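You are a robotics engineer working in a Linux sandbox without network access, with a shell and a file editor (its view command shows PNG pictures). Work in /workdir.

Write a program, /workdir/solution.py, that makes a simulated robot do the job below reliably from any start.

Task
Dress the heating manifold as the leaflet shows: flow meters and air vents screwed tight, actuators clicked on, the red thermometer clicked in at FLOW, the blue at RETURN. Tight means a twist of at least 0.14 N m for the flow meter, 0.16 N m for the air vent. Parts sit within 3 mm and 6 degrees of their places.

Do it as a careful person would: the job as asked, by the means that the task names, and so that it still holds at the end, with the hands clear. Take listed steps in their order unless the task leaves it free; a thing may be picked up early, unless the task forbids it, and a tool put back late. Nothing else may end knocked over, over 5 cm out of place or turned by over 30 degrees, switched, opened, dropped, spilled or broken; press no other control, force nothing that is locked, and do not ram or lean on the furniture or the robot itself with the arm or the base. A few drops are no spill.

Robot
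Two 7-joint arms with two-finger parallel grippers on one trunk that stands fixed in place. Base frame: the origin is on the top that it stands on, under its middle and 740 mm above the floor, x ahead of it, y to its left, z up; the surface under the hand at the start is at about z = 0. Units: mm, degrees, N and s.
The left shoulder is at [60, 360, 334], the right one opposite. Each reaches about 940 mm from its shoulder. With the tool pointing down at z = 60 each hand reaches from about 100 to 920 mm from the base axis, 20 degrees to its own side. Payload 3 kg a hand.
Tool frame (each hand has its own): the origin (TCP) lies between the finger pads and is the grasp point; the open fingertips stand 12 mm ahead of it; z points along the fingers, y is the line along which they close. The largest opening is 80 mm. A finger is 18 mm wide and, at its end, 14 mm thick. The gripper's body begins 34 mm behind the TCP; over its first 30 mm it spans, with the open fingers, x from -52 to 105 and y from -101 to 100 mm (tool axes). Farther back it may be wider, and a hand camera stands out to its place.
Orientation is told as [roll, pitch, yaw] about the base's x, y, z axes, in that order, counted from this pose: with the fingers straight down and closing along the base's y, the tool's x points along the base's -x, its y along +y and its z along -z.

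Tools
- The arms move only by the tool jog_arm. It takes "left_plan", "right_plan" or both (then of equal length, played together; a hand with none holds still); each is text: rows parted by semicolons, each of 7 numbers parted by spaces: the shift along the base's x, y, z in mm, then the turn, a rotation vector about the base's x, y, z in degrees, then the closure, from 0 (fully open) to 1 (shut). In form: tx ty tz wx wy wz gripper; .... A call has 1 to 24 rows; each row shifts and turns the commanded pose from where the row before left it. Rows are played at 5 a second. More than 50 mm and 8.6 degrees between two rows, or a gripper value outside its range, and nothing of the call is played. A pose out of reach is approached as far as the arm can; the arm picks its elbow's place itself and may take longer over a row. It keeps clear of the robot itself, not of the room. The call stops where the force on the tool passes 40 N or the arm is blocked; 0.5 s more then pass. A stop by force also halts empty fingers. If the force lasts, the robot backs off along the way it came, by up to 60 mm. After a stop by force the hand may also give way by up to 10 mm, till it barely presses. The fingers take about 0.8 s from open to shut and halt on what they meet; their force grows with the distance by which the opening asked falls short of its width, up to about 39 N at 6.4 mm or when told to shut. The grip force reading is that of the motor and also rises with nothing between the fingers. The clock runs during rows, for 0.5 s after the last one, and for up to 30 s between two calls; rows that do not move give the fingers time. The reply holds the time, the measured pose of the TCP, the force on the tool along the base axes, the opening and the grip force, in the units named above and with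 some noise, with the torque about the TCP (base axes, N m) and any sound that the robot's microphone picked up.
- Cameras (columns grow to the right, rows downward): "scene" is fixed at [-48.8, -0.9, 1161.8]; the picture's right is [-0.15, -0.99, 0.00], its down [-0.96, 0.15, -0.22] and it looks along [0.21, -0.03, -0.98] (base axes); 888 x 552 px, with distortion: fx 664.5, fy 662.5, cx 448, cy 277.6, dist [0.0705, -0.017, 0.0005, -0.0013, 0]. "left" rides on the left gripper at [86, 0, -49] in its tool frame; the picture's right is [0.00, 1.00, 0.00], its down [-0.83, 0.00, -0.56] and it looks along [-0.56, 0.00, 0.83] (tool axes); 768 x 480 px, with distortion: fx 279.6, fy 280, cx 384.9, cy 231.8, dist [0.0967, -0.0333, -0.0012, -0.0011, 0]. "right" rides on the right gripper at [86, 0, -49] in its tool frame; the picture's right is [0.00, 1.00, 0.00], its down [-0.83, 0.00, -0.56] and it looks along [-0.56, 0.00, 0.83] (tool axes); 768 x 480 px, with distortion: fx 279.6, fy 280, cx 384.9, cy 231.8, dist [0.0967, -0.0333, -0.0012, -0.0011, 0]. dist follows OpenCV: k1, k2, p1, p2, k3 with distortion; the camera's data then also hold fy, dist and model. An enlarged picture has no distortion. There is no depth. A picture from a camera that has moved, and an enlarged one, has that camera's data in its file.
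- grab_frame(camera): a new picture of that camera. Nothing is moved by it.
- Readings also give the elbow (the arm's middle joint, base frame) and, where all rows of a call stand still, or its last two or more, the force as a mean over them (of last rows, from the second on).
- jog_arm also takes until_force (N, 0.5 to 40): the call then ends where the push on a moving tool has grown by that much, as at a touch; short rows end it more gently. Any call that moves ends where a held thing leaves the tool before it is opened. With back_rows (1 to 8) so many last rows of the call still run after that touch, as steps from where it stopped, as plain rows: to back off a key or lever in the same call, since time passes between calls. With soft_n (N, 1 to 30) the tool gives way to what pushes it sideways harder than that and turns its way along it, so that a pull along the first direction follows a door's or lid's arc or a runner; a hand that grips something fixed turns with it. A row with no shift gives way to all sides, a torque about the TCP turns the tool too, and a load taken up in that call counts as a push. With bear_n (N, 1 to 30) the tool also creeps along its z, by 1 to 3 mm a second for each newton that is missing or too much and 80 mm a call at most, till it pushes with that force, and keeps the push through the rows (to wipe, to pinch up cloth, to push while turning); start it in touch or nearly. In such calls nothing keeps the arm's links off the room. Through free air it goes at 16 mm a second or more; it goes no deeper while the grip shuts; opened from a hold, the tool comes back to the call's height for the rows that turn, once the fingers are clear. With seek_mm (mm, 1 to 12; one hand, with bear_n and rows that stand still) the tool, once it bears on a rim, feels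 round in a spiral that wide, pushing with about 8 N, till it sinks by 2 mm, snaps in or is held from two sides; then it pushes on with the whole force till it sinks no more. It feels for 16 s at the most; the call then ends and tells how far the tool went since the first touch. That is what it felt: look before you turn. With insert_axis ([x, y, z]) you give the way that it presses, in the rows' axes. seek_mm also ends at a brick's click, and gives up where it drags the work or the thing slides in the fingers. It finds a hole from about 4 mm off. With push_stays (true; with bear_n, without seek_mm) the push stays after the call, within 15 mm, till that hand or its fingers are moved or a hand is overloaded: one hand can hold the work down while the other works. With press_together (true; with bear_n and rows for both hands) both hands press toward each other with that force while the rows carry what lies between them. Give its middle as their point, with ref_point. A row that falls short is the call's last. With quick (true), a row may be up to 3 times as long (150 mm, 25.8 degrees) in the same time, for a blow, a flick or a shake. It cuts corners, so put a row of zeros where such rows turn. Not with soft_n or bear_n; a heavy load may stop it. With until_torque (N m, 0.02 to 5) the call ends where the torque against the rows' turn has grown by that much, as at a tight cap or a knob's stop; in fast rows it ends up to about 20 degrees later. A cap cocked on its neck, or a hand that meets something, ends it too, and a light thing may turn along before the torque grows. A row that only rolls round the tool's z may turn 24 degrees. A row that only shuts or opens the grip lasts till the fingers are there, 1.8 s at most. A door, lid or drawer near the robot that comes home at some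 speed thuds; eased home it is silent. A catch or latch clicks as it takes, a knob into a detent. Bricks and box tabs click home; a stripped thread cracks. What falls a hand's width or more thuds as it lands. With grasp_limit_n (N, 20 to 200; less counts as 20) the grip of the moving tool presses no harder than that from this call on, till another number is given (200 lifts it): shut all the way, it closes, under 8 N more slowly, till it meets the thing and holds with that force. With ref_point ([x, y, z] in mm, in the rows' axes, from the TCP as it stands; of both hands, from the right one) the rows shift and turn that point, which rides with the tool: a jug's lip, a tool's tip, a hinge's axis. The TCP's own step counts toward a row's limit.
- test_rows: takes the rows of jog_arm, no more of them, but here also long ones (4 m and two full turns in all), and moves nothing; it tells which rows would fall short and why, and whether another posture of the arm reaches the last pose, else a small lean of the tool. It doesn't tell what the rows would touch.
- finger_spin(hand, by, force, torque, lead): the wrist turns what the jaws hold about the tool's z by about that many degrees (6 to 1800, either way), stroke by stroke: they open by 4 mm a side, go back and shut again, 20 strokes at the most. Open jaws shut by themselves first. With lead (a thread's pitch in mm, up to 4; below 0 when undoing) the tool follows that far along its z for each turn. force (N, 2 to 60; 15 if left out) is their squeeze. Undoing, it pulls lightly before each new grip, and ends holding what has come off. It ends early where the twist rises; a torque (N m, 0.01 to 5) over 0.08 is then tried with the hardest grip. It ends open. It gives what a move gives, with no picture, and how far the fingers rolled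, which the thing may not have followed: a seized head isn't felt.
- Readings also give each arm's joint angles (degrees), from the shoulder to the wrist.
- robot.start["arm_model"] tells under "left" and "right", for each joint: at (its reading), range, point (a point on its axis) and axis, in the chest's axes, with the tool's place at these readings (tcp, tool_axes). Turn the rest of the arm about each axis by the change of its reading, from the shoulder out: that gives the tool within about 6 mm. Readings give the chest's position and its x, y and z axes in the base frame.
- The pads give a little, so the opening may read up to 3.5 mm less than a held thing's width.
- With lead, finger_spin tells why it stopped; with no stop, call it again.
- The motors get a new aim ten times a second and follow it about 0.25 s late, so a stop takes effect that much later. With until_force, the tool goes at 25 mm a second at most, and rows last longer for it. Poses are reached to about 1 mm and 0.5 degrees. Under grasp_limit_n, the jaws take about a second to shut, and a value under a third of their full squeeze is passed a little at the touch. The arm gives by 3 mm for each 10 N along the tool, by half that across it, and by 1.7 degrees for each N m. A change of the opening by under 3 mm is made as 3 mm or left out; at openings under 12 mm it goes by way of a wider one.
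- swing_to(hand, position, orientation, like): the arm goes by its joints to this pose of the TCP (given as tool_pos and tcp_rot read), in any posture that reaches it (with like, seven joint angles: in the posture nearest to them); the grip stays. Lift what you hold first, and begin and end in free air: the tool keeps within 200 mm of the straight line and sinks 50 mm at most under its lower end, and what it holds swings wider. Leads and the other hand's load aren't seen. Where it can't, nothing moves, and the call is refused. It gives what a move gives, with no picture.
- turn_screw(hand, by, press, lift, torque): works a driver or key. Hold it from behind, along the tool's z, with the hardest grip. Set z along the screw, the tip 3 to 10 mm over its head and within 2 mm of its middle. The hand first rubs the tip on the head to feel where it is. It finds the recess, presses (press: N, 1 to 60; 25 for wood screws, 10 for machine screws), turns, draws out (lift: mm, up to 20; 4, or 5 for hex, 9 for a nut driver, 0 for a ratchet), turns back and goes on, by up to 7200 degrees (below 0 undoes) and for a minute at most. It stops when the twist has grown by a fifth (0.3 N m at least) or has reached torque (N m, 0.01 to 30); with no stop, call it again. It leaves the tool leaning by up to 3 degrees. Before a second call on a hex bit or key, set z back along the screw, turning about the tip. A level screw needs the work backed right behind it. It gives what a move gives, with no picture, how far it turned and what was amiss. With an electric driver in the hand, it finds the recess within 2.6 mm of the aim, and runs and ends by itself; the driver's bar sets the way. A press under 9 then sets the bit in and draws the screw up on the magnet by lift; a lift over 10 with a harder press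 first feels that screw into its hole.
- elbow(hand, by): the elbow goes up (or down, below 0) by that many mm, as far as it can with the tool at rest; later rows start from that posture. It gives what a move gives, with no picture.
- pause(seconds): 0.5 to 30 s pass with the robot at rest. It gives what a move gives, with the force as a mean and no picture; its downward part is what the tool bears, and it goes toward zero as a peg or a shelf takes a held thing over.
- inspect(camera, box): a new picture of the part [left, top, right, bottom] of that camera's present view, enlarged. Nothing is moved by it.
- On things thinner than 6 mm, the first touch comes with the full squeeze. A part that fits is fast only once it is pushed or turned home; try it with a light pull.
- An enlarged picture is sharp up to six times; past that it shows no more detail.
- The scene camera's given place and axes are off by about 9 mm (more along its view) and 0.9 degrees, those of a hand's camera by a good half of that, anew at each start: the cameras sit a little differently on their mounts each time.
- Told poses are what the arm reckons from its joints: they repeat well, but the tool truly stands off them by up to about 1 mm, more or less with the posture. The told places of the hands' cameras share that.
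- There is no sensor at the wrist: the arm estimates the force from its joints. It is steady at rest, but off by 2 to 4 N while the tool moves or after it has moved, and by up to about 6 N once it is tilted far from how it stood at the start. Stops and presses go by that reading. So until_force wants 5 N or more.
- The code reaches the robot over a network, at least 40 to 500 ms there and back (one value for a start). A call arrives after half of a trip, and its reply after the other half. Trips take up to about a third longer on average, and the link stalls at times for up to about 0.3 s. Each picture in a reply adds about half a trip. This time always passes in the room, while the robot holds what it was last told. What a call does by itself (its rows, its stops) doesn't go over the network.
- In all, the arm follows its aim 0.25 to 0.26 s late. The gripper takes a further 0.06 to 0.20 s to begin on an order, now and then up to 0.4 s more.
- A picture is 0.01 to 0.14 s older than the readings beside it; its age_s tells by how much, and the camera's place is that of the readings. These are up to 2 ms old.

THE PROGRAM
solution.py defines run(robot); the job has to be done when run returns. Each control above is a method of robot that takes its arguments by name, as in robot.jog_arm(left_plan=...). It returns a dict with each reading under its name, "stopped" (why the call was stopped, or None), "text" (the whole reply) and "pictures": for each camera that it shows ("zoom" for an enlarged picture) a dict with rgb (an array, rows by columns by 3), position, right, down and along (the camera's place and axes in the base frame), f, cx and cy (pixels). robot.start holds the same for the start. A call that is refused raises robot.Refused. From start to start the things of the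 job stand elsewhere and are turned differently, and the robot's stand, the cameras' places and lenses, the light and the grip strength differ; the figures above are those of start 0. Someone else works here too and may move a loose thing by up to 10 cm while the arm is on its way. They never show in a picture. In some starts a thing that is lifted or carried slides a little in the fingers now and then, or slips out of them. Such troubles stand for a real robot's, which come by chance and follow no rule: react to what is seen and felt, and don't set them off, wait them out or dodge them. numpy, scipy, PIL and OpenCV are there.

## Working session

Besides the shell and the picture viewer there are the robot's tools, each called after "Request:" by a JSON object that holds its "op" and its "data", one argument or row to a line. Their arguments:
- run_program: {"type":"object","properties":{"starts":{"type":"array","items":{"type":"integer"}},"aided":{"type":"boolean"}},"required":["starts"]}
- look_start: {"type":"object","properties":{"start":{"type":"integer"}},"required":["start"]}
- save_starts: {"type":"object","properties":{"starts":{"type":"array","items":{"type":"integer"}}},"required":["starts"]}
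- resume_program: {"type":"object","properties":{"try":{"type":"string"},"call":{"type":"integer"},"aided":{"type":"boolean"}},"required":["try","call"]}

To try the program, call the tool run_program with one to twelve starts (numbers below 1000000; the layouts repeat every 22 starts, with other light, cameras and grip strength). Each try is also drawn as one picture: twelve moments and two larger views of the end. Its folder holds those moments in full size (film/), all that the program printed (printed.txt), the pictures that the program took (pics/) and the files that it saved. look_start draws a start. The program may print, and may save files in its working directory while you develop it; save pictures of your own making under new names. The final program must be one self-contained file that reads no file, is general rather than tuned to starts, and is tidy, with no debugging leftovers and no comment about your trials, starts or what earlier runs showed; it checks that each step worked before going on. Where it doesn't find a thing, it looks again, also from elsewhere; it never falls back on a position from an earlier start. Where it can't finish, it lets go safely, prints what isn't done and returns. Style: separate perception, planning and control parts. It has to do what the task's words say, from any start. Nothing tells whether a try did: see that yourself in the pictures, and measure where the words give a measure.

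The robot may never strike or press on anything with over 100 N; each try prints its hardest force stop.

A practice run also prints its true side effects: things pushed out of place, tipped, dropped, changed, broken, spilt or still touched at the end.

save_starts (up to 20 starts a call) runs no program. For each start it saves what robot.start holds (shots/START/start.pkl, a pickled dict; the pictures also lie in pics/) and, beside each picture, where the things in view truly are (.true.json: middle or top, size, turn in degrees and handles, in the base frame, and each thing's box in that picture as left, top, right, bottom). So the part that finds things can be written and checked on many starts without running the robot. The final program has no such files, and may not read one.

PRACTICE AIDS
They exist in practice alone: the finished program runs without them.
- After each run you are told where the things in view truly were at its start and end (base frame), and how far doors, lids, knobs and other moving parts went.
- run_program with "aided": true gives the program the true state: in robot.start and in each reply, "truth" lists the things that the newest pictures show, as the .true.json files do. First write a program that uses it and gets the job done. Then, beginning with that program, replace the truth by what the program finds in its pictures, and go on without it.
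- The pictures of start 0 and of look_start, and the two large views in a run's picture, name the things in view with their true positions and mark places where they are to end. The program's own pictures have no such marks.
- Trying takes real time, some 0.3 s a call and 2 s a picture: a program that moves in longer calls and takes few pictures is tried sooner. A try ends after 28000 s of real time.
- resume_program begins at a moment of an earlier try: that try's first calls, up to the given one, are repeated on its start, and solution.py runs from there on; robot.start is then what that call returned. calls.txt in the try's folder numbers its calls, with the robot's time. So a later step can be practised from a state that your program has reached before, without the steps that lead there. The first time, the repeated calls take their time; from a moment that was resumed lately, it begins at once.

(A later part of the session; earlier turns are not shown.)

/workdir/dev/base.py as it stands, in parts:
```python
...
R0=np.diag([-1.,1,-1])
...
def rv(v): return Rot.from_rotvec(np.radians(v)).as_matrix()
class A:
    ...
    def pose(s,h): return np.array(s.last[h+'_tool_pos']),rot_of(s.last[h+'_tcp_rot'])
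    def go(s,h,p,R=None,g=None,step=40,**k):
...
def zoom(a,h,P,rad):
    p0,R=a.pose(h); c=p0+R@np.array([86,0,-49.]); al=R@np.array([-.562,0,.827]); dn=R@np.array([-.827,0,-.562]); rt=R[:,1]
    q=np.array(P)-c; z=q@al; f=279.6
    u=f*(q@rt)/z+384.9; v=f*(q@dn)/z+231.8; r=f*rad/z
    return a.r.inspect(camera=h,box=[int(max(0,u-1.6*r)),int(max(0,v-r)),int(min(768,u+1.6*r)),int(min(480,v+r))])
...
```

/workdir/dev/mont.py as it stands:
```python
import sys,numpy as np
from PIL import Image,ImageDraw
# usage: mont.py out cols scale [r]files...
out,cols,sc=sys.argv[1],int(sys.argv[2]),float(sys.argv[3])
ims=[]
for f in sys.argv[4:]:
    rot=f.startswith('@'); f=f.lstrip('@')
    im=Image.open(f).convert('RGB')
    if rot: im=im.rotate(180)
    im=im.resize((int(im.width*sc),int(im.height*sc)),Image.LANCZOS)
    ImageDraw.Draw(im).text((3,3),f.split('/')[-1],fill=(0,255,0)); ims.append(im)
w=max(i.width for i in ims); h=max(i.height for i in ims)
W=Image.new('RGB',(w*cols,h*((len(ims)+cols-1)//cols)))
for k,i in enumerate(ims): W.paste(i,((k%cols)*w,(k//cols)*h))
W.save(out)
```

View /workdir/v/m.png

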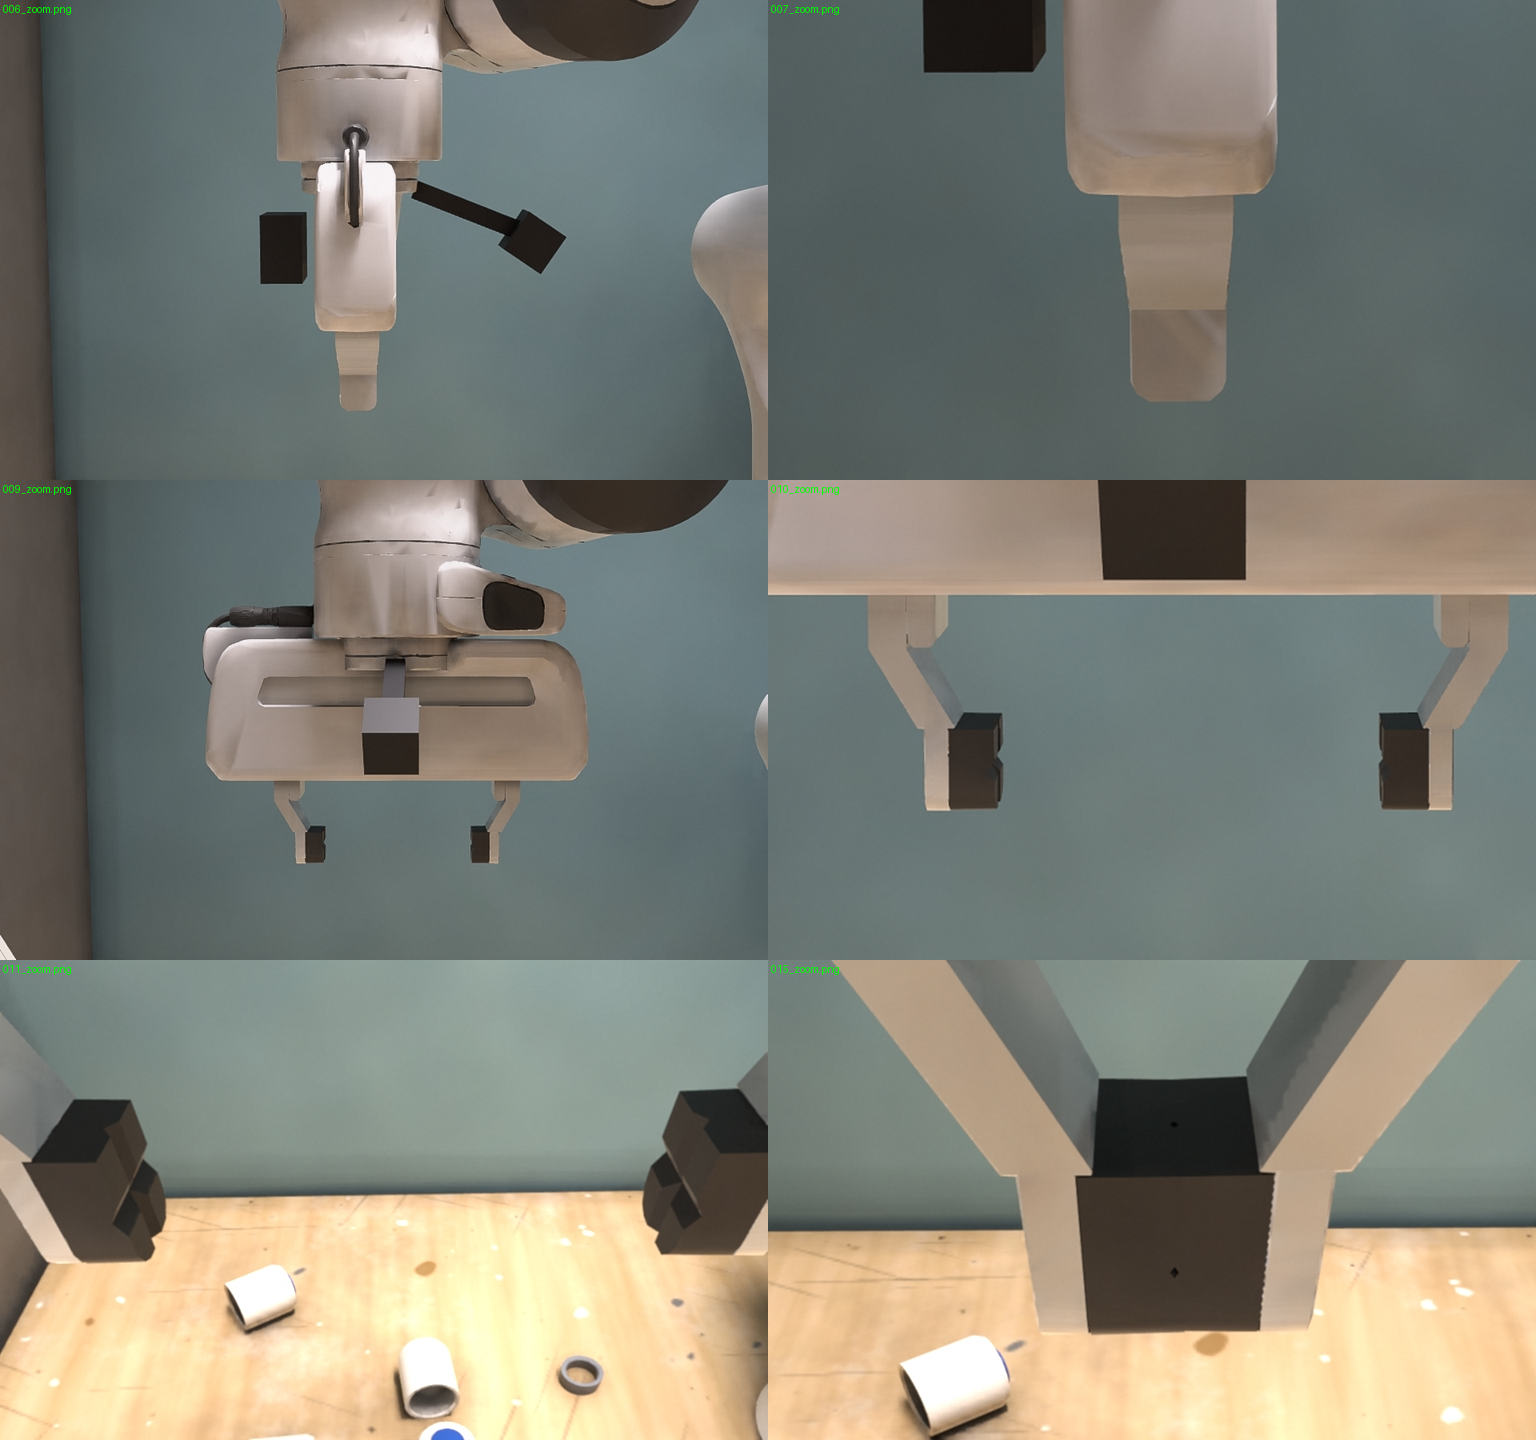

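```bash
cd /workdir; cat dev/base.py > solution.py; cat >> solution.py <<'E'
def cam(a,h,c,yaw,off):
    R=rv([0,0,yaw])@rv([0,34.2-off,0])@R0
    p=np.array(c)-R@np.array([86,0,-49])
    a.go(h,p,R); a.last=a.r.pause(seconds=.5)
    e=np.linalg.norm(p-a.last[h+'_tool_pos'])
    if e>3: print('short',h,c,e)
    return a.r.grab_frame(camera=h)
def run(robot):
    a=A(robot)
    for h,y in (('left',400),('right',-400)):
        p,_=a.pose(h); a.go(h,[p[0],p[1],max(p[2],330)]); a.go(h,[430,y,330])
    for c in ([430,280,340],[200,200,340],[200,20,340],[430,30,340]):
        cam(a,'left',c,0,12)
    robot.inspect(camera='left',box=[150,110,560,290])
    cam(a,'left',[330,130,260],-90,34); cam(a,'left',[470,-20,280],-170,34)
    a.go('left',[400,100,330],rv([0,0,-80])@R0)
    a.go('left',[430,400,330],R0)
    for c in ([430,-440,340],[250,-420,340],[200,-150,340],[430,-180,340]):
        cam(a,'right',c,0,12)
    cam(a,'right',[330,-260,260],90,34); cam(a,'right',[470,-120,280],170,34)
    robot.grab_frame(camera='scene')
E
```

```text
(no output)
```

Request:
{"op": "run_program", "data": {
  "starts": [1]
}}

```text
start 1: the program ran to its end; ended at 60 s after 44 calls; force stops 0; side effects: none; picture: runs/006_start1/film.png
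truly, at the start (base frame, mm): locking collar middle [25.0, 125.0, 8.0], turned -104.0 degrees; adapter ring middle [82.0, -138.0, 6.0], turned 173.0 degrees; locking collar middle [465.0, 212.0, 8.0], turned 6.0 degrees; adapter ring middle [122.0, -250.0, 6.0], turned -98.0 degrees; locking collar middle [139.0, -134.0, 8.0], turned 20.0 degrees; locking collar middle [338.0, 180.0, 8.0], turned 162.0 degrees; adapter ring middle [379.0, -490.0, 6.0], turned -24.0 degrees; flow meter middle [294.0, 88.0, 28.0], turned -110.0 degrees; valve actuator middle [216.0, -391.0, 27.0], turned -85.0 degrees; flow meter middle [257.0, 192.0, 11.0], turned 107.0 degrees; valve actuator middle [292.0, -433.0, 27.0], turned -96.0 degrees; flow meter middle [227.0, 86.0, 11.0], turned 178.0 degrees; valve actuator middle [381.0, -388.0, 21.0], turned -18.0 degrees; flow meter middle [354.0, 107.0, 11.0], turned 92.0 degrees; valve actuator middle [503.0, -399.0, 21.0], turned 28.0 degrees; air vent middle [404.0, -194.0, 27.0], turned -75.0 degrees
truly, at the end (base frame, mm): locking collar middle [25.0, 125.0, 8.0], turned -104.0 degrees; adapter ring middle [82.0, -138.0, 6.0], turned 173.0 degrees; locking collar middle [465.0, 212.0, 8.0], turned 6.0 degrees; adapter ring middle [122.0, -250.0, 6.0], turned -98.0 degrees; locking collar middle [139.0, -134.0, 8.0], turned 20.0 degrees; adapter ring middle [108.0, -496.0, 6.0], turned -86.0 degrees; locking collar middle [338.0, 180.0, 8.0], turned 162.0 degrees; adapter ring middle [379.0, -490.0, 6.0], turned -24.0 degrees; flow meter middle [294.0, 88.0, 28.0], turned -110.0 degrees; valve actuator middle [216.0, -391.0, 27.0], turned -85.0 degrees; flow meter middle [257.0, 192.0, 11.0], turned 107.0 degrees; valve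 actuator middle [292.0, -433.0, 27.0], turned -96.0 degrees; flow meter middle [227.0, 86.0, 11.0], turned 178.0 degrees; valve actuator middle [381.0, -388.0, 21.0], turned -18.0 degrees; flow meter middle [354.0, 107.0, 11.0], turned 92.0 degrees; valve actuator middle [503.0, -399.0, 21.0], turned 28.0 degrees
```

```bash
cd /workdir; P=$(ls -d runs/* | tail -1)/pics; python3 dev/mont.py v/m.png 3 .8 $(ls $P/*.png | grep -v 000_ | grep -v scene| sed 's/^/@/'); cat $P/../printed.txt | cut -c1-400
```

```text
(no output)
```

View /workdir/v/m.png

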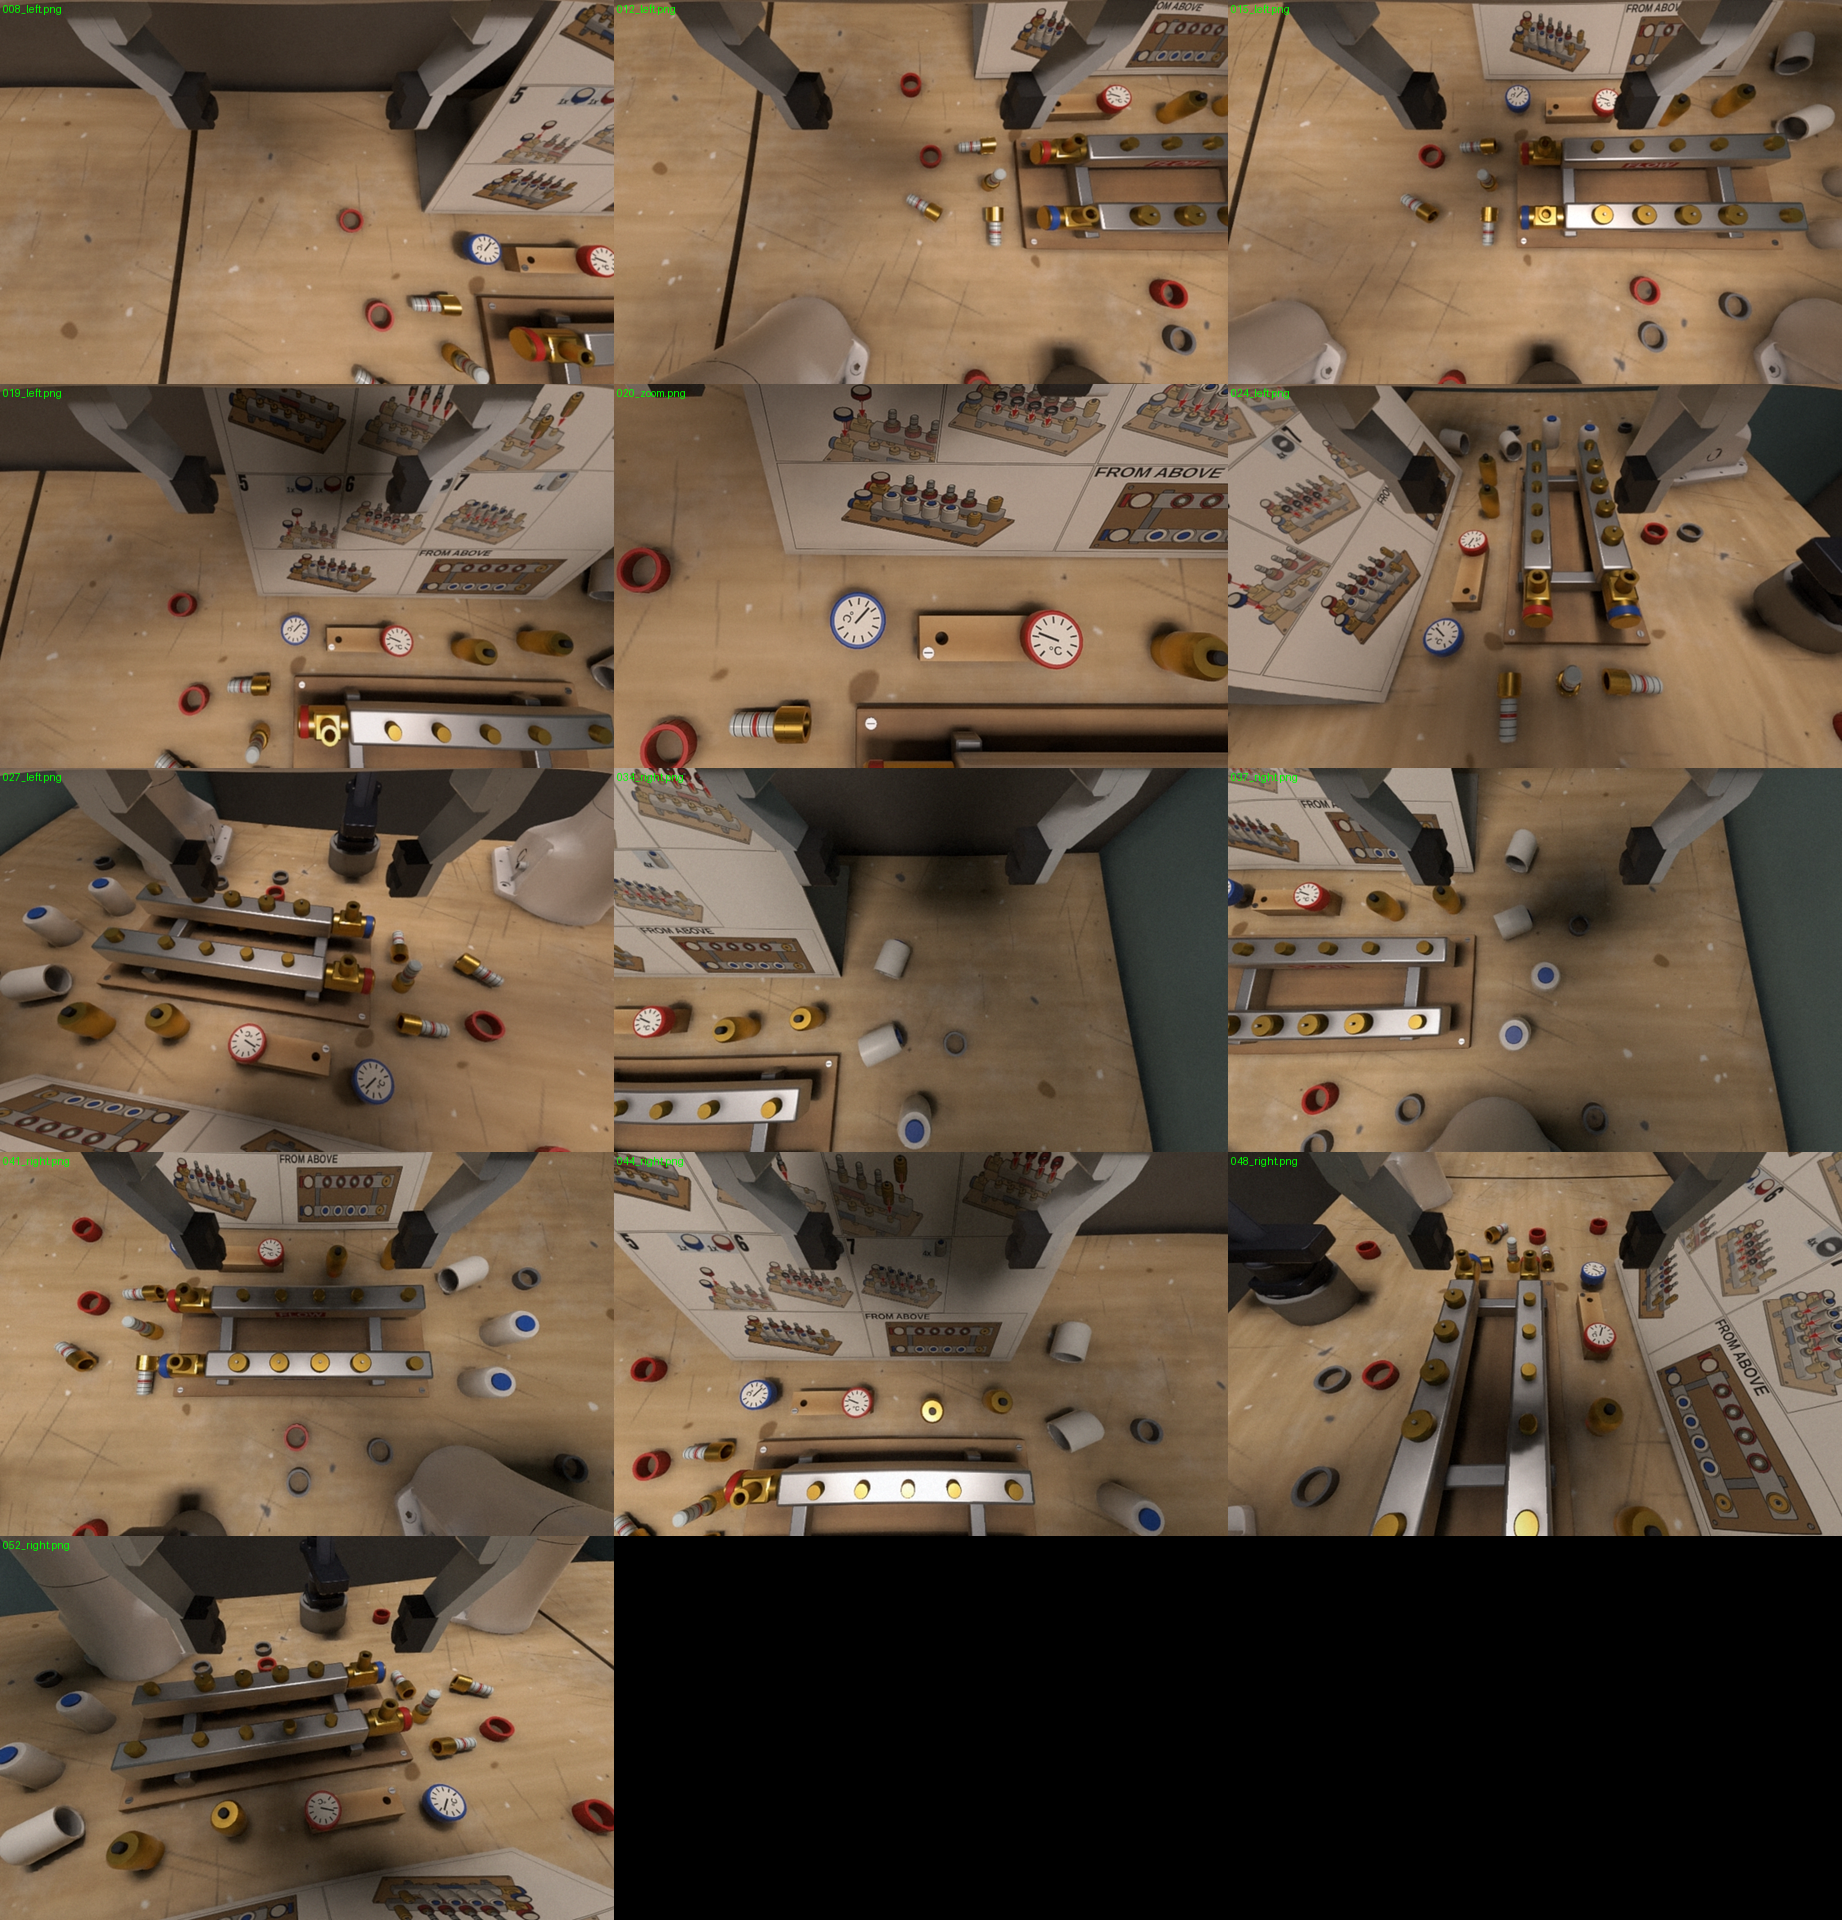

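```bash
cd /workdir; cat dev/base.py > solution.py; cat >> solution.py <<'E'
def view(a,h,P,yaw,el,dist):
    R=rv([0,0,yaw])@rv([0,el-56,0])@R0
    al=R@np.array([-.562,0,.827]); c=np.array(P)-al*dist
    p=c-R@np.array([86,0,-49])
    p0,Ra=a.pose(h)
    a.go(h,[p0[0],p0[1],max(p0[2],250)]); a.go(h,[p[0],p[1],max(p[2],250)],R)
    a.go(h,p,R); a.last=a.r.pause(seconds=1); print(p.round(),a.last[h+'_tool_pos'],a.last[h+'_joint angles'])
    a.r.grab_frame(camera=h)
def run(robot):
    a=A(robot)
    a.go('right',[450,-500,350])
    h='left'
    seats=[[400,55,95],[400,-15,80],[400,-225,80],[298,55,95],[298,-15,80],[298,-225,80]]
    for yaw,el,d in ((0,80,260),(0,45,250),(-50,56,260),(-100,60,260),(-140,56,260),(-180,70,250),(40,56,260)):
        view(a,h,[350,-60,70],yaw,el,d)
        for s in seats: zoom(a,h,s,28)
    view(a,h,[350,-60,70],0,56,260)
    view(a,h,[298,-20,70],0,15,200)
    for s in seats: zoom(a,h,s,40)
    view(a,h,[350,-60,70],0,56,260)
    a.go(h,[400,0,330],R0); 
    zoom(a,h,a.pose(h)[0]+[0,45,0],14);zoom(a,h,a.pose(h)[0]+[0,-45,0],14)
    a.go(h,[400,0,330],R0,g=1); a.r.pause(seconds=1)
    zoom(a,h,a.pose(h)[0],16)
E
```

```text
(no output)
```

Request:
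{"op": "run_program", "data": {
  "starts": [0]
}}

```text
start 0: the program ran to its end; ended at 63 s after 105 calls; force stops 0; side effects: none; picture: runs/007_start0/film.png
truly, at the start (base frame, mm): locking collar middle [149.0, 119.0, 8.0], turned 125.0 degrees; adapter ring middle [254.0, -422.0, 6.0], turned 124.0 degrees; locking collar middle [90.0, 160.0, 8.0], turned -8.0 degrees; adapter ring middle [172.0, -166.0, 6.0], turned -134.0 degrees; locking collar middle [213.0, 142.0, 8.0], turned -172.0 degrees; adapter ring middle [585.0, -314.0, 6.0], turned 143.0 degrees; locking collar middle [177.0, 25.0, 8.0], turned -61.0 degrees; adapter ring middle [294.0, -322.0, 6.0], turned -150.0 degrees; flow meter middle [353.0, 126.0, 11.0], turned 136.0 degrees; valve actuator middle [368.0, -325.0, 27.0], turned -66.0 degrees; flow meter middle [213.0, 209.0, 11.0], turned -69.0 degrees; valve actuator middle [377.0, -410.0, 21.0], turned -35.0 degrees; flow meter middle [454.0, 182.0, 11.0], turned 139.0 degrees; valve actuator middle [478.0, -328.0, 21.0], turned -125.0 degrees; flow meter middle [328.0, 299.0, 11.0], turned -170.0 degrees; valve actuator middle [515.0, -504.0, 21.0], turned -98.0 degrees
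truly, at the end (base frame, mm): locking collar middle [149.0, 119.0, 8.0], turned 125.0 degrees; adapter ring middle [254.0, -422.0, 6.0], turned 124.0 degrees; locking collar middle [90.0, 160.0, 8.0], turned -8.0 degrees; adapter ring middle [172.0, -166.0, 6.0], turned -134.0 degrees; locking collar middle [213.0, 142.0, 8.0], turned -172.0 degrees; adapter ring middle [585.0, -314.0, 6.0], turned 143.0 degrees; locking collar middle [177.0, 25.0, 8.0], turned -61.0 degrees; adapter ring middle [294.0, -322.0, 6.0], turned -150.0 degrees; flow meter middle [353.0, 126.0, 11.0], turned 136.0 degrees; valve actuator middle [368.0, -325.0, 27.0], turned -66.0 degrees; flow meter middle [213.0, 209.0, 11.0], turned -69.0 degrees; valve actuator middle [377.0, -410.0, 21.0], turned -35.0 degrees; flow meter middle [454.0, 182.0, 11.0], turned 139.0 degrees; valve actuator middle [478.0, -328.0, 21.0], turned -125.0 degrees; flow meter middle [328.0, 299.0, 11.0], turned -170.0 degrees; valve actuator middle [515.0, -504.0, 21.0], turned -98.0 degrees
[363. -60. 246.] [362.8, -59.7, 246.4] [24.1, 10.3, 25.1, 118.4, 14.8, 68.8, 42.2]
[266. -60. 214.] [266.0, -59.9, 215.0] [29.3, -6.1, 36.9, 145.1, -11.1, 35.9, 74.6]
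[311. -14. 236.] [311.6, -13.6, 235.6] [35.2, -9.1, 21.0, 144.0, 3.9, 44.7, 3.1]
[358. -12. 240.] [358.0, -12.2, 239.9] [35.7, -3.6, 16.3, 136.7, -2.5, 49.7, -46.2]
[396. -21. 236.] [396.3, -21.3, 236.4] [35.0, 0.5, 13.6, 133.3, 0.0, 45.9, -91.2]
[365. -60. 236.] [364.7, -59.3, 236.6] [38.2, -0.5, 17.8, 136.8, -19.0, 37.1, -109.1]
[304. -99. 236.] [302.4, -96.8, 242.4] [163.7, -84.8, -77.0, 124.6, -78.4, 97.3, -208.6]
[290. -60. 236.] [300.8, -94.3, 249.4] [163.7, -85.1, -75.9, 124.9, -78.3, 98.5, -208.6]
[202. -20. 141.] [283.7, -82.7, 242.0] [163.8, -85.4, -75.5, 129.4, -81.9, 101.4, -208.8]
[290. -60. 236.] [281.7, -80.1, 249.4] [163.7, -85.6, -74.4, 129.7, -81.7, 102.3, -208.5]
```

```bash
cd /workdir; P=$(ls -d runs/* | tail -1)/pics; ls $P/*.png | xargs -n1 basename | tr '\n' ' '; python3 dev/mont.py v/m.png 3 .7 $(ls $P/*zoom.png | sed -n '1,2p;5p;7,9p;43,48p'| sed 's/^/@/'); cat $P/../printed.txt | cut -c1-400
```

```text
000_left.png 000_right.png 000_scene.png 007_left.png 008_zoom.png 009_zoom.png 010_zoom.png 011_zoom.png 012_zoom.png 013_zoom.png 019_left.png 020_zoom.png 021_zoom.png 022_zoom.png 023_zoom.png 024_zoom.png 025_zoom.png 031_left.png 032_zoom.png 033_zoom.png 034_zoom.png 035_zoom.png 036_zoom.png 037_zoom.png 043_left.png 044_zoom.png 045_zoom.png 046_zoom.png 047_zoom.png 048_zoom.png 049_zoom.png 055_left.png 056_zoom.png 057_zoom.png 058_zoom.png 059_zoom.png 060_zoom.png 061_zoom.png 067_left.png 068_zoom.png 069_zoom.png 070_zoom.png 071_zoom.png 072_zoom.png 073_zoom.png 079_left.png 080_zoom.png 081_zoom.png 082_zoom.png 083_zoom.png 084_zoom.png 085_zoom.png 091_left.png 097_left.png 098_zoom.png 099_zoom.png 100_zoom.png 101_zoom.png 102_zoom.png 103_zoom.png 108_left.png 111_zoom.png 112_zoom.png 115_zoom.png [363. -60. 246.] [362.8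, -59.7, 246.4] [24.1, 10.3, 25.1, 118.4, 14.8, 68.8, 42.2]
[266. -60. 214.] [266.0, -59.9, 215.0] [29.3, -6.1, 36.9, 145.1, -11.1, 35.9, 74.6]
[311. -14. 236.] [311.6, -13.6, 235.6] [35.2, -9.1, 21.0, 144.0, 3.9, 44.7, 3.1]
[358. -12. 240.] [358.0, -12.2, 239.9] [35.7, -3.6, 16.3, 136.7, -2.5, 49.7, -46.2]
[396. -21. 236.] [396.3, -21.3, 236.4] [35.0, 0.5, 13.6, 133.3, 0.0, 45.9, -91.2]
[365. -60. 236.] [364.7, -59.3, 236.6] [38.2, -0.5, 17.8, 136.8, -19.0, 37.1, -109.1]
[304. -99. 236.] [302.4, -96.8, 242.4] [163.7, -84.8, -77.0, 124.6, -78.4, 97.3, -208.6]
[290. -60. 236.] [300.8, -94.3, 249.4] [163.7, -85.1, -75.9, 124.9, -78.3, 98.5, -208.6]
[202. -20. 141.] [283.7, -82.7, 242.0] [163.8, -85.4, -75.5, 129.4, -81.9, 101.4, -208.8]
[290. -60. 236.] [281.7, -80.1, 249.4] [163.7, -85.6, -74.4, 129.7, -81.7, 102.3, -208.5]
```

View /workdir/v/m.png

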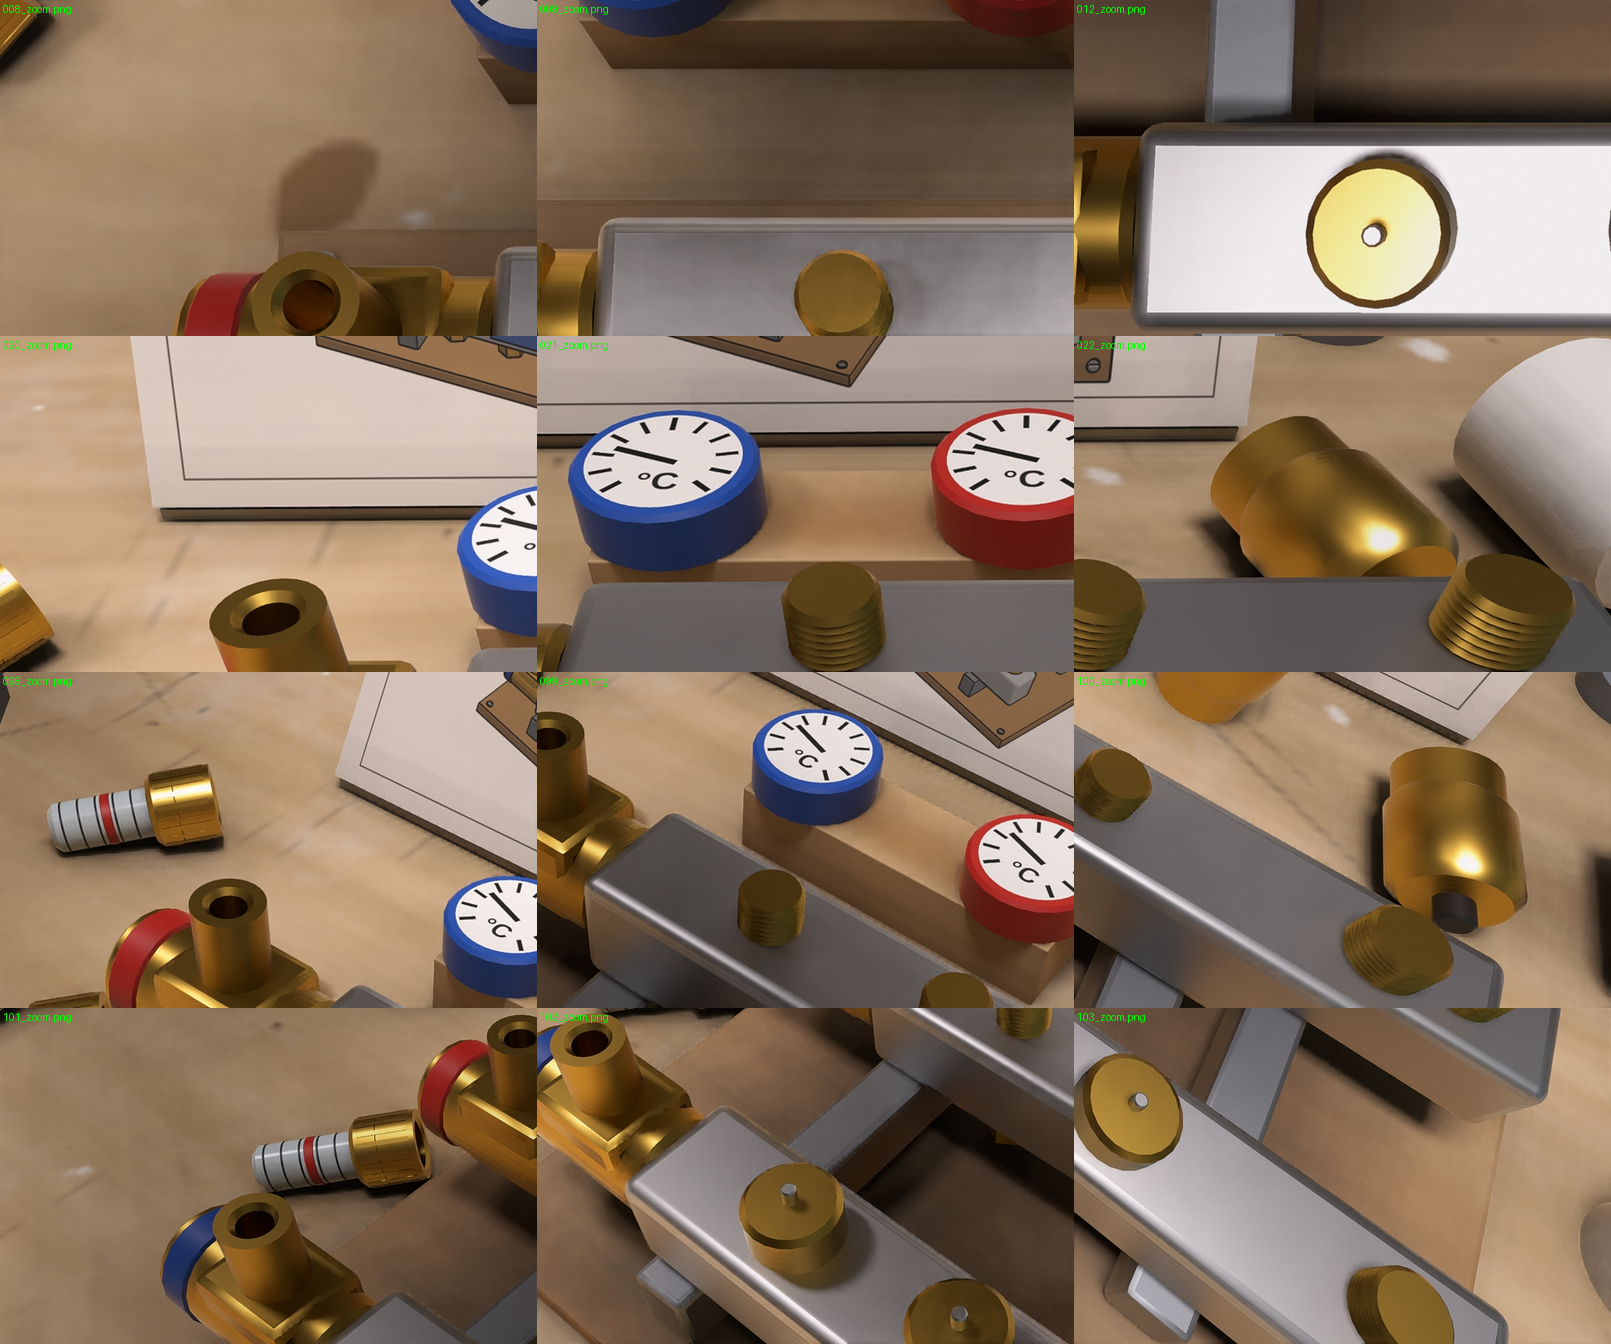

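```bash
cd /workdir; cat > dev/meas.py <<'E'
import numpy as np, cv2, json, glob, os
from PIL import Image
from scipy.optimize import least_squares
from scipy.spatial.transform import Rotation as Rot
class Pic:
    def __init__(s,f):
        s.name=os.path.basename(f); s.rgb=np.array(Image.open(f).convert('RGB')); j=json.load(open(f[:-4]+'.json')); s.j=j
        s.c0=np.array(j['position'],float); A=np.array([j['right'],j['down'],j['along']]).T
        u,_,vt=np.linalg.svd(A); s.A0=u@vt
        s.K=np.array([[j['f'],0,j['cx']],[0,j.get('fy',j['f']),j['cy']],[0,0,1.]]); s.D=np.array(j.get('dist',[0]*5),float); s.set(np.zeros(6))
    def set(s,d): s.c=s.c0+s.A0@d[:3]; s.A=s.A0@Rot.from_rotvec(np.radians(d[3:])).as_matrix()
    def norm(s,uv):
        n=cv2.undistortPointsIter(np.array(uv,float).reshape(-1,1,2),s.K,s.D,None,None,(3,30,1e-9)).reshape(-1,2); return np.c_[n,np.ones(len(n))]
    def rays(s,uv):
        r=s.norm(uv)@s.A.T; return r/np.linalg.norm(r,axis=1)[:,None]
    def proj(s,P):
        q=(np.array(P,float).reshape(-1,3)-s.c)@s.A; a,b=q[:,0]/q[:,2],q[:,1]/q[:,2]
        k1,k2,p1,p2,_=s.D; r2=a*a+b*b;k=1+k1*r2+k2*r2*r2
        return np.c_[s.K[0,0]*(a*k+2*p1*a*b+p2*(r2+2*a*a))+s.K[0,2],s.K[1,1]*(b*k+p1*(r2+2*b*b)+2*p2*a*b)+s.K[1,2]]
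    def onz(s,uv,z):
        r=s.rays(uv); return s.c+r*((z-s.c[2])/r[:,2])[:,None]
def calib(pics):
    sift=cv2.SIFT_create(contrastThreshold=0.015); F=[]
    for p in pics:
        k,d=sift.detectAndCompute(cv2.cvtColor(p.rgb,cv2.COLOR_RGB2GRAY),None); F.append((np.array([x.pt for x in k])-0.25,d))
    M=[]; bf=cv2.BFMatcher()
    for i in range(len(pics)):
        for j in range(i):
            if np.linalg.norm(pics[i].c-pics[j].c)<30 or F[i][1] is None or F[j][1] is None or len(F[j][1])<2: continue
            m=[(a.queryIdx,a.trainIdx) for a,b in bf.knnMatch(F[i][1],F[j][1],2) if a.distance<.7*b.distance]
            if m: m=np.array(m); M.append((i,j,pics[i].norm(F[i][0][m[:,0]]),pics[j].norm(F[j][0][m[:,1]])))
    def res(d,pts=False):
        for p in pics: p.set(d)
        o=[];X=[]
        for i,j,a,b in M:
            ra=a@pics[i].A.T; rb=b@pics[j].A.T; n=np.cross(ra,rb); nn=np.linalg.norm(n,axis=1); t=pics[j].c-pics[i].c
            o.append(n@t/nn); X.append(pics[i].c+ra*(np.einsum('ij,ij->i',np.cross(t,rb),n)/nn**2)[:,None])
        return (np.concatenate(o),np.vstack(X)) if pts else np.concatenate(o)
    d=np.zeros(6)
    for sc in (3,1,.4): d=least_squares(res,d,loss='cauchy',f_scale=sc).x
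    r,X=res(d,True); ok=abs(r)<1
    print('calib',d.round(2),len(r),ok.sum(),np.median(abs(r[ok])))
    return d,X[ok]
E
cat > /tmp/a.py <<'E'
import sys; sys.path.insert(0,'dev')
from meas import *
fs=[f for f in sorted(glob.glob('runs/007_start0/pics/*.png')) if 6<int(os.path.basename(f)[:3])<110]
pics=[Pic(f) for f in fs]
d,X=calib(pics); np.save('dev/d_left0.npy',d)
t=X[abs(X[:,2])<6]; print(len(t),np.median(t[:,2]))
l=X[(X[:,0]>545)&(X[:,0]<800)&(X[:,2]>10)&(X[:,2]<300)]
co=least_squares(lambda c:c[0]+c[1]*l[:,2]+c[2]*l[:,1]-l[:,0],[530,1,0],loss='cauchy').x; print(len(l),co,np.degrees(np.arctan(1/co[1])))
# ortho views
def ortho(p,z,x0,x1,y0,y1,res):
    xs=np.arange(x1,x0,-res); ys=np.arange(y1,y0,-res); X,Y=np.meshgrid(xs,ys,indexing='ij')
    uv=p.proj(np.c_[X.ravel(),Y.ravel(),np.full(X.size,z)]).reshape(*X.shape,2).astype('f4')
    return cv2.remap(p.rgb,uv[...,0],uv[...,1],cv2.INTER_CUBIC)
W=[p for p in pics if 'left' in p.name]
for p in W: print(p.name,p.c.round(1))
im=np.vstack([ortho(W[i],82,260.,420.,-270.,110.,.33) for i in (0,3,5)])
Image.fromarray(im).save('v/m.png')
E
python3 /tmp/a.py
```

```text
calib [ -0.64   1.11 257.42  25.75 -37.17  28.67] 26485 5585 0.41446246737889547
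7 3.590298307897882
0 [530.   1.   0.] 45.0
007_left.png [350.6 -61.   73.3]
019_left.png [356.1 -61.5  66.6]
031_left.png [350.5 -59.5  72.3]
043_left.png [348.8 -59.3  73. ]
055_left.png [351.  -60.9  73.8]
067_left.png [346.6 -60.4  64.2]
079_left.png [348.1 -59.3  79.5]
091_left.png [347.4 -56.9  86.7]
097_left.png [347.6 -44.7  85.3]
108_left.png [346.8 -42.9  92.7]
```

View /workdir/v/m.png

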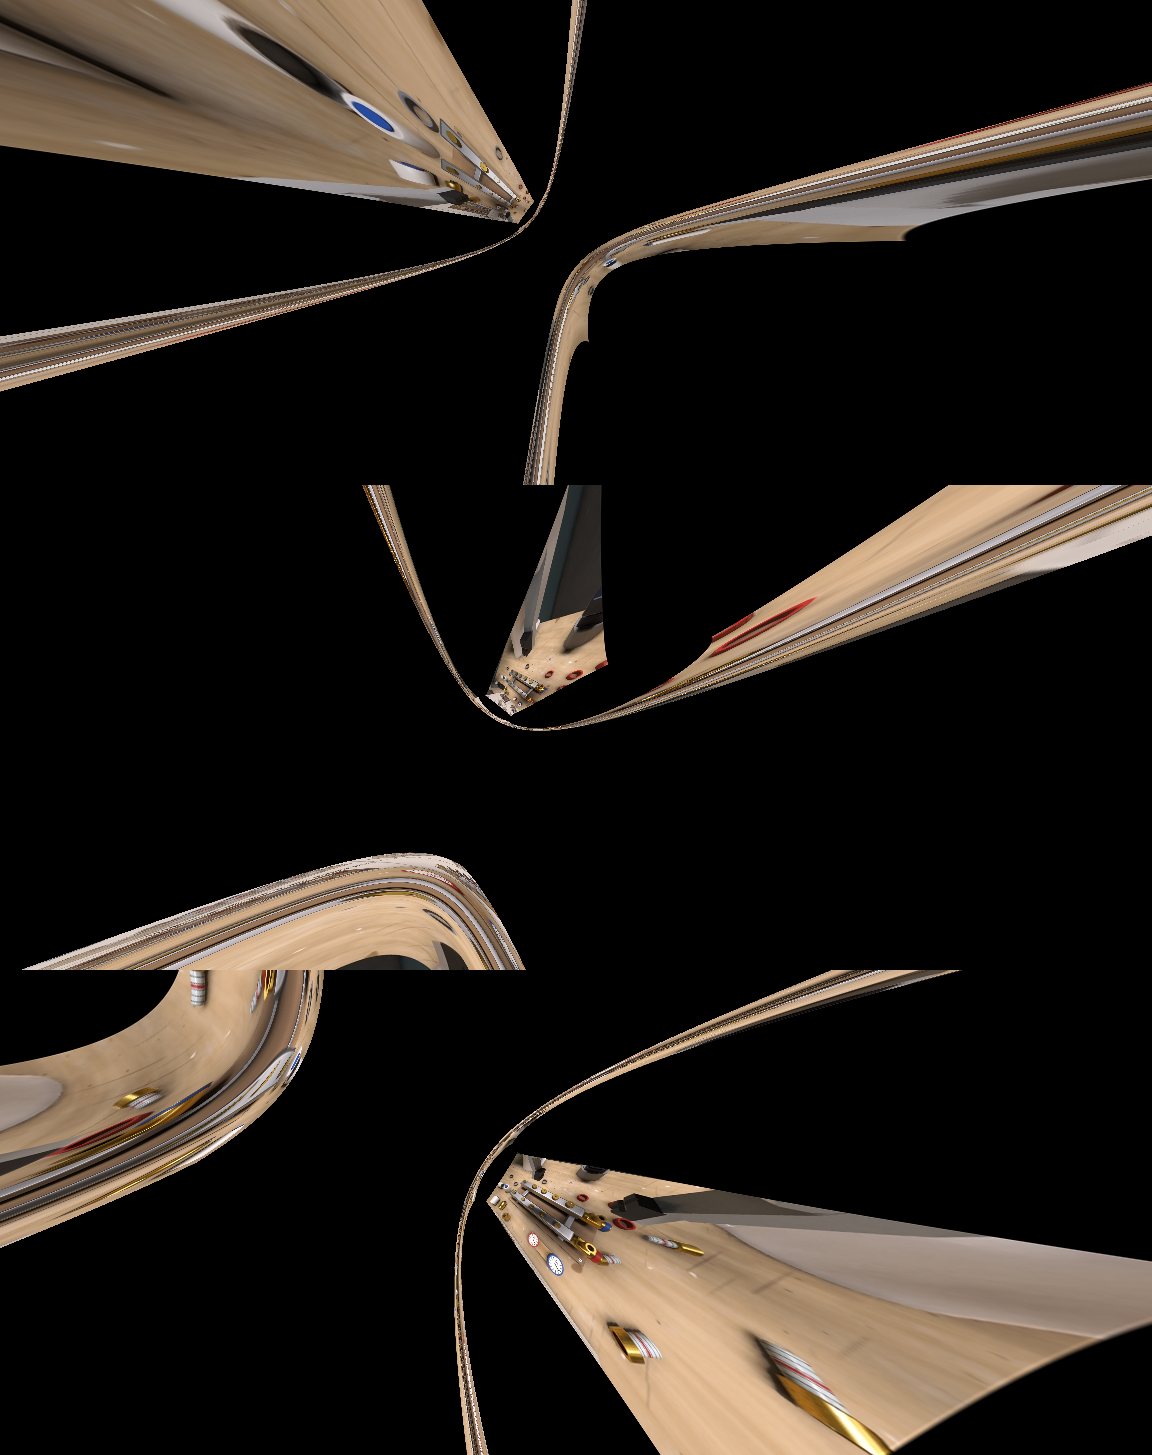

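```bash
cd /workdir; python3 - <<'E'
s=open('dev/meas.py').read()
s=s.replace("""    d=np.zeros(6)
    for sc in (3,1,.4): d=least_squares(res,d,loss='cauchy',f_scale=sc).x
    r,X=res(d,True); ok=abs(r)<1""","""    d=np.zeros(6); r,X=res(d,True)
    keep=(abs(r)<8)&(X[:,2]>-15)&(X[:,2]<np.maximum(110,X[:,0]-480))&(X[:,0]>0)&(X[:,0]<800)&(abs(X[:,1])<600)
    for sc in (2,.7,.3):
        d=least_squares(lambda d:np.r_[res(d)[keep]],d,loss='cauchy',f_scale=sc).x
    r,X=res(d,True); ok=keep&(abs(r)<1); print(keep.sum())""")
open('dev/meas.py','w').write(s)
E
python3 /tmp/a.py
```

```text
3798
calib [ 6.97 -1.52  3.9   0.16  0.16  0.1 ] 26485 2699 0.2187368495135511
572 0.9986632306406307
850 [5.19584700e+02 5.65523066e-01 1.87550635e-03] 60.510839333684366
007_left.png [303.6 -53.4 322.4]
019_left.png [174.2 -53.4 243.2]
031_left.png [262.6  55.  280.9]
043_left.png [379.3  66.5 291.1]
055_left.png [466.1  27.9 281.7]
067_left.png [436.6 -66.5 301.3]
079_left.png [ 234.7 -148.8  288. ]
091_left.png [ 232.4 -145.8  294.6]
097_left.png [ 208.2 -130.   279.3]
108_left.png [ 206.2 -127.6  286.1]
```

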